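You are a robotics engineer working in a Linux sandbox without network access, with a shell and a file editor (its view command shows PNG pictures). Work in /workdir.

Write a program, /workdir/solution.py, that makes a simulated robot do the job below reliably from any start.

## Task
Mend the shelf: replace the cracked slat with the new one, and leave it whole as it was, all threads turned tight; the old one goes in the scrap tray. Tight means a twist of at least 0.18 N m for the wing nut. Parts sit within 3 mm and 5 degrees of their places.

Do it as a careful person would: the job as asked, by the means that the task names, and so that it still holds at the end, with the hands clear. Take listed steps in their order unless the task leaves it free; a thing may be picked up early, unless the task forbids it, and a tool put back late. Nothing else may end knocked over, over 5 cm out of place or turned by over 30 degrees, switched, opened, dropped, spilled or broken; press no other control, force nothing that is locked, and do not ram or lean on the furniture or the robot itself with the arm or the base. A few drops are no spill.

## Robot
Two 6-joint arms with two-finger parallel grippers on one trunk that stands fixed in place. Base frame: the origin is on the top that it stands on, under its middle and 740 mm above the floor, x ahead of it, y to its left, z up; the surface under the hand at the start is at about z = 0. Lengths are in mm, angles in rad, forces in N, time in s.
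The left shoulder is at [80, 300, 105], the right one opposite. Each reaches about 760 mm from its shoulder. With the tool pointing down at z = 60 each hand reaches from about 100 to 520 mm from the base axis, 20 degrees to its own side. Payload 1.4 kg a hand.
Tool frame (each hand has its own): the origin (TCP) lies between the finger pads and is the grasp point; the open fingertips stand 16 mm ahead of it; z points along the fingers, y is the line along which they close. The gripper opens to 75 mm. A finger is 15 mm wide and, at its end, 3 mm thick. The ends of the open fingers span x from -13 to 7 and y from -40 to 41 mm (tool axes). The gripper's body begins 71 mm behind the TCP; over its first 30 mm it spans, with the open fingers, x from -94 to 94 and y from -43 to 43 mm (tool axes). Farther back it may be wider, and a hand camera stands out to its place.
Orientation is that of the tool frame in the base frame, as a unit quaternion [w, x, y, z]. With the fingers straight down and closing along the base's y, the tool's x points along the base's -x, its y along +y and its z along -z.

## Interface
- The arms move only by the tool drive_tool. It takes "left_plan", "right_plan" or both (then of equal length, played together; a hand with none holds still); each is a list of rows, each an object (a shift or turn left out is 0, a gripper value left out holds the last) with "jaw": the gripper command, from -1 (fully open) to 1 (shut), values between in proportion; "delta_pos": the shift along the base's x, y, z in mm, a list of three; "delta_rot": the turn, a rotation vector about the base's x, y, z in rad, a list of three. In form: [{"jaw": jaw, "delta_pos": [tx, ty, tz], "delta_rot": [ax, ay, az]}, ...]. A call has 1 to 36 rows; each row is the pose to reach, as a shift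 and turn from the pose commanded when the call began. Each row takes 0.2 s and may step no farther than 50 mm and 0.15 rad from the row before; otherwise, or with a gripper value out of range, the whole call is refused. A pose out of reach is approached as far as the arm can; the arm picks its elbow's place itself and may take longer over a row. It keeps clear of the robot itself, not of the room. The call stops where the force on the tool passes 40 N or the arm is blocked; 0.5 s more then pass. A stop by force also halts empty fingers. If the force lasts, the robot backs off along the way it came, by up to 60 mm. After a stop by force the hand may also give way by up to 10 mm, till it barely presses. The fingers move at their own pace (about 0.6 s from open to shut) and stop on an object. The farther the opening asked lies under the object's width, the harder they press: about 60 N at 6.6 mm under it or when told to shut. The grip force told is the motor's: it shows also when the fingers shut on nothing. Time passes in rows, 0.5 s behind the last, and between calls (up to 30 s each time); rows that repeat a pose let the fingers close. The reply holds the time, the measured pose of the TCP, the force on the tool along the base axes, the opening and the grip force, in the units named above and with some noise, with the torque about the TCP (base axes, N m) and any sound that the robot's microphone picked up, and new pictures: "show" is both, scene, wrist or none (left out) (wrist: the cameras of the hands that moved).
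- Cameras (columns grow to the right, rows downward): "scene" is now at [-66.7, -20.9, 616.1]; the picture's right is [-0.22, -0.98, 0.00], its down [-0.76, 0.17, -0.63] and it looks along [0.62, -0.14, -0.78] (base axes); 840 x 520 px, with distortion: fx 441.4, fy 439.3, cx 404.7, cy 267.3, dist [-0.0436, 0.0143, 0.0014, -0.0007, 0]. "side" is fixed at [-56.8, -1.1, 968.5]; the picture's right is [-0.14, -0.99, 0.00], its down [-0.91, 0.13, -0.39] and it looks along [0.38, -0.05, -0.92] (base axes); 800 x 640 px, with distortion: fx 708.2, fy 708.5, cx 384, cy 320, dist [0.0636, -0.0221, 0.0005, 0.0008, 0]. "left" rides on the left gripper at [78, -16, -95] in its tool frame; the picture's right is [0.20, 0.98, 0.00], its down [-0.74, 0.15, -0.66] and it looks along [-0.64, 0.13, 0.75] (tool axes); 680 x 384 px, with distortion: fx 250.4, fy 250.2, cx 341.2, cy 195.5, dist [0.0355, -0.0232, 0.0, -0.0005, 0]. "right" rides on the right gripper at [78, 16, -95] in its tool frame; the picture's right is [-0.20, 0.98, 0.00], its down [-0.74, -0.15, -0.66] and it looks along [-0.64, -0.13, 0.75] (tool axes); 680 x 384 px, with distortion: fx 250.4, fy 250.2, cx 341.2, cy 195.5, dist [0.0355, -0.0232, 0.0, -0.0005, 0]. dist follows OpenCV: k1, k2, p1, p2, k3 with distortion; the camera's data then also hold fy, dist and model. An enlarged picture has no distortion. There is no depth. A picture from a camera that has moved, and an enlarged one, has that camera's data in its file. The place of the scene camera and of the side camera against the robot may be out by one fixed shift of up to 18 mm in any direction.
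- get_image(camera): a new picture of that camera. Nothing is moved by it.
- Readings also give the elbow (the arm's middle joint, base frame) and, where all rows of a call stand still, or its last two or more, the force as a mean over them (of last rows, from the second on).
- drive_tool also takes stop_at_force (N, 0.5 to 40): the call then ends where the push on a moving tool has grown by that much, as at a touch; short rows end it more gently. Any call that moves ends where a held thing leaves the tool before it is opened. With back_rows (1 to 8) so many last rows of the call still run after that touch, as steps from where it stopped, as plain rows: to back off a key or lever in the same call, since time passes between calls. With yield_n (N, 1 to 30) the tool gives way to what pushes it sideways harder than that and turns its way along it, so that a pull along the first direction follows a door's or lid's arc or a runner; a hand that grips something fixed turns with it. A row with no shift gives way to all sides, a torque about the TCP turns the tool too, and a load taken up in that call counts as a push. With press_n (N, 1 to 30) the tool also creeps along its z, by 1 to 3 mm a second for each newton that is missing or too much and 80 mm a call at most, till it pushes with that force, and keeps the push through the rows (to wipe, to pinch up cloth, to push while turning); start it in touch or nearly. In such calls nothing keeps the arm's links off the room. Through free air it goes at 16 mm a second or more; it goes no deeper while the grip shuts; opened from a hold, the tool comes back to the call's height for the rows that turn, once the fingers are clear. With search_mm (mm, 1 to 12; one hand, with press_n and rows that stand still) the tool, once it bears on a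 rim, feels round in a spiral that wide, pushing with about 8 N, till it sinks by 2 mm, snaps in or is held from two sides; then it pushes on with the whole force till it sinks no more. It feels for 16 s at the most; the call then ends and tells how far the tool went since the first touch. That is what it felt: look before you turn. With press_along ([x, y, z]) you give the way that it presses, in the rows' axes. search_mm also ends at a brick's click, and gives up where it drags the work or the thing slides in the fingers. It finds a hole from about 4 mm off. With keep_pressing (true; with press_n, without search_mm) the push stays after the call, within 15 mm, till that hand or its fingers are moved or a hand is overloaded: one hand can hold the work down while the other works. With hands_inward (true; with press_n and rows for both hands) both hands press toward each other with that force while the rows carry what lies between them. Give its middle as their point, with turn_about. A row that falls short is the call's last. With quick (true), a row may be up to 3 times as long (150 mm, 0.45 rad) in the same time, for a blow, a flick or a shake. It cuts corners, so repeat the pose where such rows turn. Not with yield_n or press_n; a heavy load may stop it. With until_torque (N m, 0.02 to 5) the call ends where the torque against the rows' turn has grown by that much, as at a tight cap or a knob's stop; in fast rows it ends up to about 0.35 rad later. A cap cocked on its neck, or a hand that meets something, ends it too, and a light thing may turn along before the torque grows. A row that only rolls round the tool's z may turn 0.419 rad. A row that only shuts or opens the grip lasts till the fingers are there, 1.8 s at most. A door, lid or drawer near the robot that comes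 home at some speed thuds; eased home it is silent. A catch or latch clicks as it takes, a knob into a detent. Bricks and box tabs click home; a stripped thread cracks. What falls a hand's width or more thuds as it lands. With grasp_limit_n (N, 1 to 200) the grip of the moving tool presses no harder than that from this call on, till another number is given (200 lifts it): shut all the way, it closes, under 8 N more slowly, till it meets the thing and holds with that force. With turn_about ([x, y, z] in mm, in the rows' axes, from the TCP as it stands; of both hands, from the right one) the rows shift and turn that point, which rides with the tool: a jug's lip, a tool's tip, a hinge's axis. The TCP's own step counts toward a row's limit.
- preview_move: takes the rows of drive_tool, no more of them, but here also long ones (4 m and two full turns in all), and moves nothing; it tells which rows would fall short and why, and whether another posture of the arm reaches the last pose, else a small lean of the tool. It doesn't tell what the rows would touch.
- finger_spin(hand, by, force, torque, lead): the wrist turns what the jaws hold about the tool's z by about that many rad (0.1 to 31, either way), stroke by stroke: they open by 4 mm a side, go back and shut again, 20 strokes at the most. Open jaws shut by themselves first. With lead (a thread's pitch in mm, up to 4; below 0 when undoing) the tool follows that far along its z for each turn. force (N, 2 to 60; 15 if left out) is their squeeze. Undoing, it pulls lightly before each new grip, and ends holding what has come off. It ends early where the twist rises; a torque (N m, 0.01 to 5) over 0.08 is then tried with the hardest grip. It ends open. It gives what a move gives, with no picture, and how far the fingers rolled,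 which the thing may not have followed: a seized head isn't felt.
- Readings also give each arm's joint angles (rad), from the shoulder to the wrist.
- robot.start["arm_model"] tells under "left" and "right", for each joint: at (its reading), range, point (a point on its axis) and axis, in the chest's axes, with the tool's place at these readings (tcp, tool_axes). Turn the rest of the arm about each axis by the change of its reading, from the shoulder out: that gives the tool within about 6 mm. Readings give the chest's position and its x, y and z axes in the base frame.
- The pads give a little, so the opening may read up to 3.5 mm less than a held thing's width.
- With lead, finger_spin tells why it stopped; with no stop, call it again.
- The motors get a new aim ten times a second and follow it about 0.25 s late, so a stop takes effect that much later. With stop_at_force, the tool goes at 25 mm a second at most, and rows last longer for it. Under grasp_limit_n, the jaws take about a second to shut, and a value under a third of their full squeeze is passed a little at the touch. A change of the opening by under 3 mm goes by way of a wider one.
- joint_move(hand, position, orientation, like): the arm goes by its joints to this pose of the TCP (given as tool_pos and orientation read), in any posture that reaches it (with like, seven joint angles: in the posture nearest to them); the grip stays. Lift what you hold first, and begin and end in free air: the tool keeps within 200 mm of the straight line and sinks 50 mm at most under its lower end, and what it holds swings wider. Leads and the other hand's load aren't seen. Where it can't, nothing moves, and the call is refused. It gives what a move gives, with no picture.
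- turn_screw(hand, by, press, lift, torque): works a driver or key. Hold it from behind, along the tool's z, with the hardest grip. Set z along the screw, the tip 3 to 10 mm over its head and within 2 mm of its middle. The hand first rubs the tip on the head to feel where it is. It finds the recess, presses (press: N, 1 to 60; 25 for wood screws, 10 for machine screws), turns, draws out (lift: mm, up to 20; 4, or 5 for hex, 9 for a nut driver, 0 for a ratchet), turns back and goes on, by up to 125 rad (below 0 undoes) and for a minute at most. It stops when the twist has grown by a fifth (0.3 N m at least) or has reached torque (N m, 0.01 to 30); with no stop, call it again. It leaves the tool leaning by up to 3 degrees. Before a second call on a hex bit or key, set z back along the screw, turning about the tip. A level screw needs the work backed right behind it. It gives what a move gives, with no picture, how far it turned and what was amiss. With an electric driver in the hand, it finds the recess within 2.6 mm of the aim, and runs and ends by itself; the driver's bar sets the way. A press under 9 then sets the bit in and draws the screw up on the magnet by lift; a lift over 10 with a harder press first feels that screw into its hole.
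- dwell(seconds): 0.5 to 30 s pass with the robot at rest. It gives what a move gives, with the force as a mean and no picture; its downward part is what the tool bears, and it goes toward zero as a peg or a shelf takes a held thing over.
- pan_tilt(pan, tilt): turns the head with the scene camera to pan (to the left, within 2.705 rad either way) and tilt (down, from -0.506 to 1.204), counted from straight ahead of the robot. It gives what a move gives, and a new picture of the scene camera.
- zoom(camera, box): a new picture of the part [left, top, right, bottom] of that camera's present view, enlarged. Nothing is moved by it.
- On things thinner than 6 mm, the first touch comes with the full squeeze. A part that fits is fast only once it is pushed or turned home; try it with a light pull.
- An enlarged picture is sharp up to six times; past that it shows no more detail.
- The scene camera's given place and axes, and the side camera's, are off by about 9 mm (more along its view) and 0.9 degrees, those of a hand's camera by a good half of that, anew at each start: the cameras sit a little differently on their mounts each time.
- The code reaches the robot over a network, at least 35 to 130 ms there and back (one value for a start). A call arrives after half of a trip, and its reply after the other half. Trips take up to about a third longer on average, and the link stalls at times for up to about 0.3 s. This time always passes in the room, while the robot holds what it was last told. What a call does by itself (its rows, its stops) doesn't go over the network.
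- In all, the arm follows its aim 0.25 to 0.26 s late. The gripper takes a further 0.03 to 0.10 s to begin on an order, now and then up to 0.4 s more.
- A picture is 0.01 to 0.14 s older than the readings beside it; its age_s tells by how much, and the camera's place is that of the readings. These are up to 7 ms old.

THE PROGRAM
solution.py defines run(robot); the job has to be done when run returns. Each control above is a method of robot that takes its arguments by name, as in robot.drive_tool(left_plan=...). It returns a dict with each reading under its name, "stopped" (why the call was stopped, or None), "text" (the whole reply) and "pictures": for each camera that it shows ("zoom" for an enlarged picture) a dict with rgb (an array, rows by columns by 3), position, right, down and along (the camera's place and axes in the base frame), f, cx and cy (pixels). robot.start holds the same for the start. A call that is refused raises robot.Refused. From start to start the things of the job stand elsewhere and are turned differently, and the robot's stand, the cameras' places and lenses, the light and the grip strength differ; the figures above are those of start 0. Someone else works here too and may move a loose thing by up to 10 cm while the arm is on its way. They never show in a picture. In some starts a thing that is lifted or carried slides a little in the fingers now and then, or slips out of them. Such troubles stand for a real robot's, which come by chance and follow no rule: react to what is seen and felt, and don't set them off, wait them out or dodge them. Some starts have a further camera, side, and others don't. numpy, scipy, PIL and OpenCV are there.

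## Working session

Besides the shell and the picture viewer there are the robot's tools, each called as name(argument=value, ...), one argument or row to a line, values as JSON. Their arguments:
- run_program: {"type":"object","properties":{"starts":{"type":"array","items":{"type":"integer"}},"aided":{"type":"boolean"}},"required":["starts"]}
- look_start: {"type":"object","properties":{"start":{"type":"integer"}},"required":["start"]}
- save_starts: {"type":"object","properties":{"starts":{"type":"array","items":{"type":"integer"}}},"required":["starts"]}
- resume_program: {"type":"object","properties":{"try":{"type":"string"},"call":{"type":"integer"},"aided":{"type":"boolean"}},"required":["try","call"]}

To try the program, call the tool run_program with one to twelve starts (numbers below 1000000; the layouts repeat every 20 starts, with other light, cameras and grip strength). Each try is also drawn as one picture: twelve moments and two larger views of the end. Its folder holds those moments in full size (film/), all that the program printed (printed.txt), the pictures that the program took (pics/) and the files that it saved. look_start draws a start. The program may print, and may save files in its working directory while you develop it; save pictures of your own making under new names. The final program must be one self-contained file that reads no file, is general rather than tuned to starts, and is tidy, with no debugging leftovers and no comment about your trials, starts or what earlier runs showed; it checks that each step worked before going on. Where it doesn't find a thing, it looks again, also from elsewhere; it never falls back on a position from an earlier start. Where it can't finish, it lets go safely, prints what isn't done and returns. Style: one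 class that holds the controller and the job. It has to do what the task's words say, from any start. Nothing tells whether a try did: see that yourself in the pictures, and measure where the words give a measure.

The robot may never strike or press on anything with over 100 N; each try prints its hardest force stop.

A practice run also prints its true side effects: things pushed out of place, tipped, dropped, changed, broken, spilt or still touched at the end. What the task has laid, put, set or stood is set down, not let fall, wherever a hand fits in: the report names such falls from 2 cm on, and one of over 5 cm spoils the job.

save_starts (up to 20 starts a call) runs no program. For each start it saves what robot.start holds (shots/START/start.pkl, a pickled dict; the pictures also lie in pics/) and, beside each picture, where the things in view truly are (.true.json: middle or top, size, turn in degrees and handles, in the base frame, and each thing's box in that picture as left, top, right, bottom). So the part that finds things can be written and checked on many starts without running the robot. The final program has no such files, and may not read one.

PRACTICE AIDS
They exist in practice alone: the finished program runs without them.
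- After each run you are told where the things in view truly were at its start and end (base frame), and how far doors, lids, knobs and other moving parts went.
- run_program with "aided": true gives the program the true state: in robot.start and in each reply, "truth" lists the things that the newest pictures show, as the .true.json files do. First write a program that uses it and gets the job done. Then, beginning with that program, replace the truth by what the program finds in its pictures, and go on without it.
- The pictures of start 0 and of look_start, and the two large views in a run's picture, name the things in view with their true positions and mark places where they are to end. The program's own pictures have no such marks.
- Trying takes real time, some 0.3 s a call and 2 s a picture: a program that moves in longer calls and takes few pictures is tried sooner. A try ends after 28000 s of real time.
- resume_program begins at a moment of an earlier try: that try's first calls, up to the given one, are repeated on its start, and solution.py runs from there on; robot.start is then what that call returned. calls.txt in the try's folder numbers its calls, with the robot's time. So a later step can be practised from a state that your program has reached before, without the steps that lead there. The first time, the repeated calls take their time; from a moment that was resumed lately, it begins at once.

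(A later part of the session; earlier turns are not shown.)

run_program(
  starts=[20,21,22,23,24,26,28,29,31,32,36,39],
  aided=true,
)

```text
start 20: the program ran to its end; ended at 1953 s after 708 calls; force stops 0; side effects: none; picture: runs/012_start20/film.png
truly, at the start (base frame, mm): slat middle [328.0, 2.0, 26.0], turned -90.0 degrees; slat middle [328.0, -64.0, 26.0], turned -90.0 degrees; slat middle [286.0, -353.0, 6.0], turned 105.0 degrees; slat middle [328.0, -196.0, 26.0], turned -90.0 degrees; holding batten middle [234.0, -97.0, 39.0], turned -90.0 degrees; spacer collar middle [234.0, -97.0, 50.0], turned -90.0 degrees; holding batten middle [422.0, -97.0, 39.0], turned -90.0 degrees; spacer collar middle [422.0, -97.0, 50.0], turned -90.0 degrees; wing nut middle [234.0, -97.0, 64.0], turned -90.0 degrees; wing nut middle [422.0, -97.0, 64.0], turned -90.0 degrees; cracked slat middle [328.0, -130.0, 26.0], turned -90.0 degrees; scrap top [333.0, 283.0, 4.0], turned -90.0 degrees; scrap tray middle [333.0, 283.0, 18.0], turned -90.0 degrees; shelf frame middle [328.0, -97.0, 32.0], turned -90.0 degrees; leaflet middle [585.0, -69.0, 133.0], turned -92.0 degrees
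truly, at the end (base frame, mm): slat middle [328.0, 3.0, 26.0], turned -90.0 degrees; slat middle [328.0, -63.0, 26.0], turned -90.0 degrees; slat middle [327.0, -129.0, 26.0], turned 90.0 degrees; slat middle [327.0, -195.0, 26.0], turned -90.0 degrees; holding batten middle [234.0, -97.0, 39.0], turned -90.0 degrees; spacer collar middle [233.0, -97.0, 50.0], turned -91.0 degrees; holding batten middle [422.0, -96.0, 39.0], turned -90.0 degrees; spacer collar middle [421.0, -96.0, 50.0], turned -90.0 degrees; wing nut middle [233.0, -96.0, 64.0], turned 6.0 degrees; wing nut middle [421.0, -97.0, 64.0], turned -39.0 degrees; cracked slat middle [343.0, 293.0, 10.0], turned -90.0 degrees; scrap top [338.0, 289.0, 4.0], turned -90.0 degrees; scrap tray middle [338.0, 289.0, 18.0], turned -90.0 degrees; shelf frame middle [327.0, -96.0, 32.0], turned -90.0 degrees; leaflet middle [585.0, -69.0, 133.0], turned -92.0 degrees
The shelf is mended.

start 21: the program ran to its end; ended at 2166 s after 881 calls; force stops 0; side effects: none; picture: runs/012_start21/film.png
truly, at the start (base frame, mm): slat middle [328.0, 102.0, 26.0], turned -90.0 degrees; slat middle [328.0, 36.0, 26.0], turned -90.0 degrees; slat middle [349.0, -345.0, 6.0], turned 162.0 degrees; slat middle [328.0, -96.0, 26.0], turned -90.0 degrees; holding batten middle [234.0, 3.0, 39.0], turned -90.0 degrees; spacer collar middle [234.0, 3.0, 50.0], turned -90.0 degrees; holding batten middle [422.0, 3.0, 39.0], turned -90.0 degrees; spacer collar middle [422.0, 3.0, 50.0], turned -90.0 degrees; wing nut middle [234.0, 3.0, 64.0], turned -90.0 degrees; wing nut middle [422.0, 3.0, 64.0], turned -90.0 degrees; cracked slat middle [328.0, -30.0, 26.0], turned -90.0 degrees; scrap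 top [333.0, 383.0, 4.0], turned -90.0 degrees; scrap tray middle [333.0, 383.0, 18.0], turned -90.0 degrees; shelf frame middle [328.0, 3.0, 32.0], turned -90.0 degrees; leaflet middle [584.0, -6.0, 133.0], turned -90.0 degrees
truly, at the end (base frame, mm): slat middle [328.0, 102.0, 26.0], turned -90.0 degrees; slat middle [328.0, 36.0, 26.0], turned -90.0 degrees; slat middle [329.0, -30.0, 26.0], turned 90.0 degrees; slat middle [329.0, -96.0, 26.0], turned -90.0 degrees; holding batten middle [235.0, 2.0, 39.0], turned -90.0 degrees; spacer collar middle [234.0, 2.0, 50.0], turned -90.0 degrees; holding batten middle [422.0, 4.0, 39.0], turned -90.0 degrees; spacer collar middle [423.0, 2.0, 50.0], turned -86.0 degrees; wing nut middle [234.0, 2.0, 64.0], turned -7.0 degrees; wing nut middle [422.0, 3.0, 64.0], turned -145.0 degrees; cracked slat middle [337.0, 377.0, 10.0], turned -90.0 degrees; scrap top [334.0, 378.0, 4.0], turned -90.0 degrees; scrap tray middle [334.0, 378.0, 18.0], turned -90.0 degrees; shelf frame middle [328.0, 2.0, 32.0], turned -90.0 degrees
The shelf is mended.

start 22: the program ran to its end; ended at 1947 s after 712 calls; force stops 0; side effects: none; picture: runs/012_start22/film.png
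truly, at the start (base frame, mm): slat middle [378.0, -48.0, 26.0], turned -90.0 degrees; slat middle [378.0, -114.0, 26.0], turned -90.0 degrees; slat middle [196.0, -429.0, 6.0], turned 102.0 degrees; slat middle [378.0, -246.0, 26.0], turned -90.0 degrees; holding batten middle [284.0, -147.0, 39.0], turned -90.0 degrees; spacer collar middle [284.0, -147.0, 50.0], turned -90.0 degrees; holding batten middle [472.0, -147.0, 39.0], turned -90.0 degrees; spacer collar middle [472.0, -147.0, 50.0], turned -90.0 degrees; wing nut middle [284.0, -147.0, 64.0], turned -90.0 degrees; wing nut middle [472.0, -147.0, 64.0], turned -90.0 degrees; cracked slat middle [378.0, -180.0, 26.0], turned -90.0 degrees; scrap top [383.0, 233.0, 4.0], turned -90.0 degrees; scrap tray middle [383.0, 233.0, 18.0], turned -90.0 degrees; shelf frame middle [378.0, -147.0, 32.0], turned -90.0 degrees; leaflet middle [629.0, -156.0, 133.0], turned -95.0 degrees
truly, at the end (base frame, mm): slat middle [378.0, -47.0, 26.0], turned -90.0 degrees; slat middle [377.0, -113.0, 26.0], turned -90.0 degrees; slat middle [377.0, -179.0, 26.0], turned 90.0 degrees; slat middle [377.0, -245.0, 26.0], turned -90.0 degrees; holding batten middle [283.0, -147.0, 39.0], turned -90.0 degrees; spacer collar middle [284.0, -146.0, 50.0], turned -91.0 degrees; holding batten middle [472.0, -146.0, 39.0], turned -90.0 degrees; spacer collar middle [471.0, -146.0, 50.0], turned -91.0 degrees; wing nut middle [283.0, -146.0, 64.0], turned -147.0 degrees; wing nut middle [471.0, -146.0, 64.0], turned -68.0 degrees; cracked slat middle [385.0, 235.0, 10.0], turned -90.0 degrees; scrap top [383.0, 231.0, 4.0], turned -90.0 degrees; scrap tray middle [383.0, 231.0, 18.0], turned -90.0 degrees; shelf frame middle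 [377.0, -146.0, 32.0], turned -90.0 degrees
The shelf is mended.

start 23: the program ran to its end; ended at 2162 s after 836 calls; force stops 0; side effects: none; picture: runs/012_start23/film.png
truly, at the start (base frame, mm): slat middle [378.0, 52.0, 26.0], turned -90.0 degrees; slat middle [378.0, -14.0, 26.0], turned -90.0 degrees; slat middle [384.0, -401.0, 6.0], turned 37.0 degrees; slat middle [378.0, -146.0, 26.0], turned -90.0 degrees; holding batten middle [284.0, -47.0, 39.0], turned -90.0 degrees; spacer collar middle [284.0, -47.0, 50.0], turned -90.0 degrees; holding batten middle [472.0, -47.0, 39.0], turned -90.0 degrees; spacer collar middle [472.0, -47.0, 50.0], turned -90.0 degrees; wing nut middle [284.0, -47.0, 64.0], turned -90.0 degrees; wing nut middle [472.0, -47.0, 64.0], turned -90.0 degrees; cracked slat middle [378.0, -80.0, 26.0], turned -90.0 degrees; scrap top [383.0, 333.0, 4.0], turned -90.0 degrees; scrap tray middle [383.0, 333.0, 18.0], turned -90.0 degrees; shelf frame middle [378.0, -47.0, 32.0], turned -90.0 degrees; leaflet middle [624.0, -71.0, 133.0], turned -87.0 degrees
truly, at the end (base frame, mm): slat middle [379.0, 52.0, 26.0], turned -90.0 degrees; slat middle [378.0, -14.0, 26.0], turned -90.0 degrees; slat middle [377.0, -80.0, 26.0], turned 90.0 degrees; slat middle [377.0, -146.0, 26.0], turned -90.0 degrees; holding batten middle [284.0, -47.0, 39.0], turned -90.0 degrees; spacer collar middle [284.0, -47.0, 50.0], turned -91.0 degrees; holding batten middle [472.0, -47.0, 39.0], turned -91.0 degrees; spacer collar middle [472.0, -47.0, 50.0], turned -91.0 degrees; wing nut middle [284.0, -46.0, 64.0], turned 6.0 degrees; wing nut middle [472.0, -47.0, 64.0], turned 149.0 degrees; cracked slat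 middle [382.0, 333.0, 10.0], turned -90.0 degrees; scrap top [383.0, 333.0, 4.0], turned -90.0 degrees; scrap tray middle [383.0, 333.0, 18.0], turned -90.0 degrees; shelf frame middle [378.0, -47.0, 32.0], turned -90.0 degrees
The shelf is mended.

start 24: the program ran to its end; ended at 1842 s after 668 calls; force stops 0; side effects: none; picture: runs/012_start24/film.png
truly, at the start (base frame, mm): slat middle [378.0, 252.0, 26.0], turned -90.0 degrees; slat middle [378.0, 186.0, 26.0], turned -90.0 degrees; slat middle [182.0, -104.0, 6.0], turned -126.0 degrees; slat middle [378.0, 54.0, 26.0], turned -90.0 degrees; holding batten middle [284.0, 153.0, 39.0], turned -90.0 degrees; spacer collar middle [284.0, 153.0, 50.0], turned -90.0 degrees; holding batten middle [472.0, 153.0, 39.0], turned -90.0 degrees; spacer collar middle [472.0, 153.0, 50.0], turned -90.0 degrees; wing nut middle [284.0, 153.0, 64.0], turned -90.0 degrees; wing nut middle [472.0, 153.0, 64.0], turned -90.0 degrees; cracked slat middle [378.0, 120.0, 26.0], turned -90.0 degrees; scrap top [383.0, 533.0, 4.0], turned -90.0 degrees; shelf frame middle [378.0, 153.0, 32.0], turned -90.0 degrees; leaflet middle [624.0, 176.0, 133.0], turned -84.0 degrees; scrap tray middle [383.0, 533.0, 18.0], turned -90.0 degrees
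truly, at the end (base frame, mm): slat middle [379.0, 252.0, 26.0], turned -90.0 degrees; slat middle [379.0, 186.0, 26.0], turned -90.0 degrees; slat middle [377.0, 120.0, 26.0], turned -90.0 degrees; slat middle [378.0, 54.0, 26.0], turned -90.0 degrees; holding batten middle [285.0, 153.0, 39.0], turned -90.0 degrees; spacer collar middle [284.0, 153.0, 50.0], turned -91.0 degrees; holding batten middle [472.0, 154.0, 39.0], turned -90.0 degrees; spacer collar middle [472.0, 153.0, 50.0], turned -90.0 degrees; wing nut middle [284.0, 154.0, 64.0], turned 120.0 degrees; wing nut middle [472.0, 153.0, 64.0], turned 85.0 degrees; cracked slat middle [385.0, 537.0, 10.0], turned -90.0 degrees; scrap tray middle [383.0, 533.0, 18.0], turned -90.0 degrees; shelf frame middle [378.0, 154.0, 32.0], turned -90.0 degrees
The shelf is mended.

start 26: the program ran to its end; ended at 2268 s after 853 calls; force stops 0; side effects: none; picture: runs/012_start26/film.png
truly, at the start (base frame, mm): slat middle [278.0, 52.0, 26.0], turned -90.0 degrees; slat middle [278.0, -14.0, 26.0], turned -90.0 degrees; slat middle [251.0, -335.0, 6.0], turned -54.0 degrees; slat middle [278.0, -146.0, 26.0], turned -90.0 degrees; holding batten middle [184.0, -47.0, 39.0], turned -90.0 degrees; spacer collar middle [184.0, -47.0, 50.0], turned -90.0 degrees; holding batten middle [372.0, -47.0, 39.0], turned -90.0 degrees; spacer collar middle [372.0, -47.0, 50.0], turned -90.0 degrees; wing nut middle [184.0, -47.0, 64.0], turned -90.0 degrees; wing nut middle [372.0, -47.0, 64.0], turned -90.0 degrees; cracked slat middle [278.0, -80.0, 26.0], turned -90.0 degrees; scrap top [283.0, 333.0, 4.0], turned -90.0 degrees; scrap tray middle [283.0, 333.0, 18.0], turned -90.0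 degrees; leaflet middle [520.0, -128.0, 133.0], turned -95.0 degrees; shelf frame middle [278.0, -47.0, 32.0], turned -90.0 degrees
truly, at the end (base frame, mm): slat middle [277.0, 52.0, 26.0], turned -90.0 degrees; slat middle [277.0, -14.0, 26.0], turned -90.0 degrees; slat middle [277.0, -81.0, 26.0], turned -90.0 degrees; slat middle [277.0, -146.0, 26.0], turned -90.0 degrees; holding batten middle [184.0, -47.0, 39.0], turned -90.0 degrees; spacer collar middle [184.0, -47.0, 50.0], turned -90.0 degrees; holding batten middle [372.0, -47.0, 39.0], turned -90.0 degrees; spacer collar middle [371.0, -46.0, 50.0], turned -86.0 degrees; wing nut middle [183.0, -47.0, 64.0], turned -126.0 degrees; wing nut middle [371.0, -47.0, 64.0], turned 8.0 degrees; cracked slat middle [289.0, 331.0, 10.0], turned -90.0 degrees; scrap top [283.0, 333.0, 4.0], turned -90.0 degrees; scrap tray middle [283.0, 333.0, 18.0], turned -90.0 degrees; leaflet middle [520.0, -128.0, 133.0], turned -95.0 degrees; shelf frame middle [277.0, -47.0, 32.0], turned -90.0 degrees
Looking again: the wing nut slipped out of the fingers.
The shelf is mended.

start 28: the program ran to its end; ended at 2155 s after 872 calls; force stops 0; side effects: none; picture: runs/012_start28/film.png
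truly, at the start (base frame, mm): slat middle [378.0, 152.0, 26.0], turned -90.0 degrees; slat middle [378.0, 86.0, 26.0], turned -90.0 degrees; slat middle [183.0, -189.0, 6.0], turned -82.0 degrees; slat middle [378.0, -46.0, 26.0], turned -90.0 degrees; holding batten middle [284.0, 53.0, 39.0], turned -90.0 degrees; spacer collar middle [284.0, 53.0, 50.0], turned -90.0 degrees; holding batten middle [472.0, 53.0, 39.0], turned -90.0 degrees; spacer collar middle [472.0, 53.0, 50.0], turned -90.0 degrees; wing nut middle [284.0, 53.0, 64.0], turned -90.0 degrees; wing nut middle [472.0, 53.0, 64.0], turned -90.0 degrees; cracked slat middle [378.0, 20.0, 26.0], turned -90.0 degrees; scrap top [383.0, 433.0, 4.0], turned -90.0 degrees; scrap tray middle [383.0, 433.0, 18.0], turned -90.0 degrees; shelf frame middle [378.0, 53.0, 32.0], turned -90.0 degrees; leaflet middle [635.0, -50.0, 133.0], turned -88.0 degrees
truly, at the end (base frame, mm): slat middle [379.0, 152.0, 26.0], turned -90.0 degrees; slat middle [379.0, 86.0, 26.0], turned -90.0 degrees; slat middle [379.0, 20.0, 26.0], turned -90.0 degrees; slat middle [378.0, -46.0, 26.0], turned -90.0 degrees; holding batten middle [285.0, 53.0, 39.0], turned -90.0 degrees; spacer collar middle [285.0, 52.0, 50.0], turned -91.0 degrees; holding batten middle [473.0, 53.0, 39.0], turned -90.0 degrees; spacer collar middle [473.0, 53.0, 50.0], turned -86.0 degrees; wing nut middle [285.0, 53.0, 64.0], turned 180.0 degrees; wing nut middle [473.0, 52.0, 64.0], turned 141.0 degrees; cracked slat middle [377.0, 432.0, 10.0], turned -90.0 degrees; scrap top [383.0, 433.0, 4.0], turned -90.0 degrees; scrap tray middle [383.0, 433.0, 18.0], turned -90.0 degrees; shelf frame middle [379.0, 53.0, 32.0], turned -90.0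 degrees; leaflet middle [635.0, -50.0, 133.0], turned -88.0 degrees
Looking again: the slat has turned in the fingers.
The shelf is mended.

start 29: the program ran to its end; ended at 3066 s after 1294 calls; force stops 0; side effects: none; picture: runs/012_start29/film.png
truly, at the start (base frame, mm): slat middle [378.0, 52.0, 26.0], turned -90.0 degrees; slat middle [378.0, -14.0, 26.0], turned -90.0 degrees; slat middle [302.0, -313.0, 6.0], turned 45.0 degrees; slat middle [378.0, -146.0, 26.0], turned -90.0 degrees; holding batten middle [284.0, -47.0, 39.0], turned -90.0 degrees; spacer collar middle [284.0, -47.0, 50.0], turned -90.0 degrees; holding batten middle [472.0, -47.0, 39.0], turned -90.0 degrees; spacer collar middle [472.0, -47.0, 50.0], turned -90.0 degrees; wing nut middle [284.0, -47.0, 64.0], turned -90.0 degrees; wing nut middle [472.0, -47.0, 64.0], turned -90.0 degrees; cracked slat middle [378.0, -80.0, 26.0], turned -90.0 degrees; scrap top [383.0, 333.0, 4.0], turned -90.0 degrees; scrap tray middle [383.0, 333.0, 18.0], turned -90.0 degrees; shelf frame middle [378.0, -47.0, 32.0], turned -90.0 degrees; leaflet middle [633.0, -14.0, 133.0], turned -89.0 degrees
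truly, at the end (base frame, mm): slat middle [378.0, 52.0, 26.0], turned -90.0 degrees; slat middle [377.0, -14.0, 26.0], turned -90.0 degrees; slat middle [377.0, -80.0, 26.0], turned 90.0 degrees; slat middle [377.0, -145.0, 26.0], turned -90.0 degrees; holding batten middle [283.0, -47.0, 39.0], turned -90.0 degrees; spacer collar middle [283.0, -47.0, 50.0], turned -92.0 degrees; holding batten middle [471.0, -46.0, 39.0], turned -90.0 degrees; spacer collar middle [471.0, -47.0, 50.0], turned -4.0 degrees; wing nut middle [283.0, -46.0, 64.0], turned -123.0 degrees; wing nut middle [471.0, -47.0, 64.0], turned 15.0 degrees; cracked slat middle [376.0, 334.0, 10.0], turned -90.0 degrees; scrap top [384.0, 337.0, 4.0], turned -90.0 degrees; scrap tray middle [384.0, 337.0, 18.0], turned -90.0 degrees; shelf frame middle [377.0, -46.0, 32.0], turned -90.0 degrees
Looking again: the wing nut does not show on its stud.
Looking again: the wing nut does not show on its stud.
Looking again: the wing nut does not show on its stud.
Looking again: the wing nut does not show on its stud.
Looking again: the wing nut does not show on its stud.
Looking again: the wing nut does not show on its stud.
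Looking again: the wing nut does not show on its stud.
Looking again: the wing nut does not show on its stud.
Starting again: a wing nut does not turn as it should.
The shelf is mended.

start 31: the program ran to its end; ended at 2187 s after 926 calls; force stops 0; side effects: none; picture: runs/012_start31/film.png
truly, at the start (base frame, mm): slat middle [378.0, 102.0, 26.0], turned -90.0 degrees; slat middle [378.0, 36.0, 26.0], turned -90.0 degrees; slat middle [389.0, -287.0, 6.0], turned -111.0 degrees; slat middle [378.0, -96.0, 26.0], turned -90.0 degrees; holding batten middle [284.0, 3.0, 39.0], turned -90.0 degrees; spacer collar middle [284.0, 3.0, 50.0], turned -90.0 degrees; holding batten middle [472.0, 3.0, 39.0], turned -90.0 degrees; spacer collar middle [472.0, 3.0, 50.0], turned -90.0 degrees; wing nut middle [284.0, 3.0, 64.0], turned -90.0 degrees; wing nut middle [472.0, 3.0, 64.0], turned -90.0 degrees; cracked slat middle [378.0, -30.0, 26.0], turned -90.0 degrees; scrap top [383.0, 383.0, 4.0], turned -90.0 degrees; scrap tray middle [383.0, 383.0, 18.0], turned -90.0 degrees; shelf frame middle [378.0, 3.0, 32.0], turned -90.0 degrees; leaflet middle [628.0, -30.0, 133.0], turned -85.0 degrees
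truly, at the end (base frame, mm): slat middle [377.0, 103.0, 26.0], turned -90.0 degrees; slat middle [377.0, 37.0, 26.0], turned -90.0 degrees; slat middle [377.0, -29.0, 26.0], turned -90.0 degrees; slat middle [377.0, -95.0, 26.0], turned -90.0 degrees; holding batten middle [284.0, 4.0, 39.0], turned -90.0 degrees; spacer collar middle [283.0, 5.0, 50.0], turned -91.0 degrees; holding batten middle [471.0, 4.0, 39.0], turned -90.0 degrees; spacer collar middle [471.0, 4.0, 50.0], turned -91.0 degrees; wing nut middle [283.0, 4.0, 64.0], turned 112.0 degrees; wing nut middle [471.0, 4.0, 64.0], turned -90.0 degrees; cracked slat middle [376.0, 382.0, 10.0], turned -90.0 degrees; scrap top [383.0, 383.0, 4.0], turned -90.0 degrees; scrap tray middle [383.0, 383.0, 18.0], turned -90.0 degrees; shelf frame middle [377.0, 4.0, 32.0], turned -90.0 degrees
The shelf is mended.

start 32: the program ran to its end; ended at 2126 s after 859 calls; force stops 0; side effects: none; picture: runs/012_start32/film.png
truly, at the start (base frame, mm): slat middle [378.0, 52.0, 26.0], turned -90.0 degrees; slat middle [378.0, -14.0, 26.0], turned -90.0 degrees; slat middle [229.0, -392.0, 6.0], turned -172.0 degrees; slat middle [378.0, -146.0, 26.0], turned -90.0 degrees; holding batten middle [284.0, -47.0, 39.0], turned -90.0 degrees; spacer collar middle [284.0, -47.0, 50.0], turned -90.0 degrees; holding batten middle [472.0, -47.0, 39.0], turned -90.0 degrees; spacer collar middle [472.0, -47.0, 50.0], turned -90.0 degrees; wing nut middle [284.0, -47.0, 64.0], turned -90.0 degrees; wing nut middle [472.0, -47.0, 64.0], turned -90.0 degrees; cracked slat middle [378.0, -80.0, 26.0], turned -90.0 degrees; scrap top [383.0, 333.0, 4.0], turned -90.0 degrees; scrap tray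 middle [383.0, 333.0, 18.0], turned -90.0 degrees; shelf frame middle [378.0, -47.0, 32.0], turned -90.0 degrees; leaflet middle [634.0, -15.0, 133.0], turned -94.0 degrees
truly, at the end (base frame, mm): slat middle [378.0, 52.0, 26.0], turned -90.0 degrees; slat middle [377.0, -13.0, 26.0], turned -90.0 degrees; slat middle [378.0, -79.0, 26.0], turned -90.0 degrees; slat middle [377.0, -145.0, 26.0], turned -90.0 degrees; holding batten middle [283.0, -46.0, 39.0], turned -90.0 degrees; spacer collar middle [283.0, -47.0, 50.0], turned -91.0 degrees; holding batten middle [471.0, -46.0, 39.0], turned -90.0 degrees; spacer collar middle [472.0, -46.0, 50.0], turned -90.0 degrees; wing nut middle [283.0, -46.0, 64.0], turned -125.0 degrees; wing nut middle [471.0, -46.0, 64.0], turned -148.0 degrees; cracked slat middle [376.0, 334.0, 10.0], turned -90.0 degrees; scrap top [383.0, 333.0, 4.0], turned -90.0 degrees; scrap tray middle [383.0, 333.0, 18.0], turned -90.0 degrees; shelf frame middle [377.0, -46.0, 32.0], turned -90.0 degrees
The shelf is mended.

start 36: the program ran to its end; ended at 1316 s after 525 calls; force stops 0; side effects: none; picture: runs/012_start36/film.png
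truly, at the start (base frame, mm): slat middle [378.0, 52.0, 26.0], turned -90.0 degrees; slat middle [378.0, -14.0, 26.0], turned -90.0 degrees; slat middle [424.0, -301.0, 6.0], turned 94.0 degrees; slat middle [378.0, -146.0, 26.0], turned -90.0 degrees; holding batten middle [284.0, -47.0, 39.0], turned -90.0 degrees; spacer collar middle [284.0, -47.0, 50.0], turned -90.0 degrees; holding batten middle [472.0, -47.0, 39.0], turned -90.0 degrees; spacer collar middle [472.0, -47.0, 50.0], turned -90.0 degrees; wing nut middle [284.0, -47.0, 64.0], turned -90.0 degrees; wing nut middle [472.0, -47.0, 64.0], turned -90.0 degrees; cracked slat middle [378.0, -80.0, 26.0], turned -90.0 degrees; scrap top [383.0, 333.0, 4.0], turned -90.0 degrees; scrap tray middle [383.0, 333.0, 18.0], turned -90.0 degrees; shelf frame middle [378.0, -47.0, 32.0], turned -90.0 degrees; leaflet middle [631.0, 32.0, 133.0], turned -86.0 degrees
truly, at the end (base frame, mm): slat middle [378.0, 52.0, 26.0], turned -90.0 degrees; slat middle [379.0, -14.0, 26.0], turned -90.0 degrees; slat middle [298.0, -80.0, 31.0], turned 89.0 degrees; slat middle [379.0, -146.0, 26.0], turned -90.0 degrees; holding batten middle [140.0, -48.0, 7.0], turned -90.0 degrees; spacer collar middle [239.0, 178.0, 4.0], turned -90.0 degrees; holding batten middle [190.0, -47.0, 7.0], turned -90.0 degrees; spacer collar middle [317.0, 203.0, 4.0], turned -92.0 degrees; wing nut middle [266.0, -296.0, 11.0], turned -91.0 degrees; wing nut middle [241.0, -372.0, 11.0], turned -90.0 degrees; cracked slat middle [381.0, 334.0, 10.0], turned -90.0 degrees; scrap top [383.0, 333.0, 4.0], turned -90.0 degrees; scrap tray middle [383.0, 333.0, 18.0], turned -90.0 degrees; shelf frame middle [378.0, -47.0, 32.0],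 turned -90.0 degrees; leaflet middle [631.0, 32.0, 133.0], turned -86.0 degrees
Looking again: the slat does not lie as it was laid.
Looking again: the slat is not where it was.
Looking again: the slat is not where it was.
Looking again: the slat is not where it was.
Looking again: the slat is not where it was.
Looking again: the slat is not where it was.
Looking again: the slat is not where it was.
Looking again: the slat is not where it was.
Stopped: the slat does not get to its place.  Not done: putting in the new slat; putting back the battens and collars; tightening the wing nuts; taking the hands clear.

start 39: the program ran to its end; ended at 2147 s after 875 calls; force stops 0; side effects: none; picture: runs/012_start39/film.png
truly, at the start (base frame, mm): slat middle [378.0, 2.0, 26.0], turned -90.0 degrees; slat middle [378.0, -64.0, 26.0], turned -90.0 degrees; slat middle [465.0, -400.0, 6.0], turned 90.0 degrees; slat middle [378.0, -196.0, 26.0], turned -90.0 degrees; holding batten middle [284.0, -97.0, 39.0], turned -90.0 degrees; spacer collar middle [284.0, -97.0, 50.0], turned -90.0 degrees; holding batten middle [472.0, -97.0, 39.0], turned -90.0 degrees; spacer collar middle [472.0, -97.0, 50.0], turned -90.0 degrees; wing nut middle [284.0, -97.0, 64.0], turned -90.0 degrees; wing nut middle [472.0, -97.0, 64.0], turned -90.0 degrees; cracked slat middle [378.0, -130.0, 26.0], turned -90.0 degrees; scrap top [383.0, 283.0, 4.0], turned -90.0 degrees; scrap tray middle [383.0, 283.0, 18.0], turned -90.0 degrees; shelf frame middle [378.0, -97.0, 32.0], turned -90.0 degrees; leaflet middle [643.0, -77.0, 133.0], turned -92.0 degrees
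truly, at the end (base frame, mm): slat middle [378.0, 3.0, 26.0], turned -90.0 degrees; slat middle [378.0, -63.0, 26.0], turned -90.0 degrees; slat middle [377.0, -129.0, 26.0], turned 90.0 degrees; slat middle [377.0, -195.0, 26.0], turned -90.0 degrees; holding batten middle [283.0, -96.0, 39.0], turned -90.0 degrees; spacer collar middle [283.0, -96.0, 50.0], turned -91.0 degrees; holding batten middle [471.0, -95.0, 39.0], turned -90.0 degrees; spacer collar middle [471.0, -95.0, 50.0], turned -90.0 degrees; wing nut middle [283.0, -96.0, 64.0], turned -36.0 degrees; wing nut middle [471.0, -96.0, 64.0], turned -17.0 degrees; cracked slat middle [386.0, 286.0, 10.0], turned -90.0 degrees; scrap top [383.0, 283.0, 4.0], turned -90.0 degrees; scrap tray middle [383.0, 283.0, 18.0], turned -90.0 degrees; shelf frame middle [377.0, -96.0, 32.0], turned -90.0 degrees
Starting again: the wing nut is not where it was.
The shelf is mended.
```

```bash
cd /workdir; ls; ls runs | tail -15; wc -l src/*.py; cat dev/build.sh; cat dev/L
```

```text
__pycache__
core.py
dev
pics
runs
shots
solution.py
src
start0
011_start6
011_start8
011_start9
012_start20
012_start21
012_start22
012_start23
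012_start24
012_start26
012_start28
012_start29
012_start31
012_start32
012_start36
012_start39
  479 src/a_geom.py
  282 src/b_ctrl.py
  235 src/c_look.py
  360 src/d_handle.py
  145 src/e_nut.py
  154 src/f_job.py
 1655 total
#!/bin/bash
# build.sh [debug-file]: concatenates src into core.py (final) and solution.py (with debug tail if given)
cd /workdir; cat src/[a-z]_*.py > core.py; cat core.py "$@" > solution.py; python3 -m py_compile solution.py
#!/bin/bash
# L run from to : log lines by call number
awk -v a=$2 -v b=$3 '$1>=a && $1<=b' /workdir/runs/$1/log.txt | grep -v 'look v.*True' | cut -c1-175; echo
```

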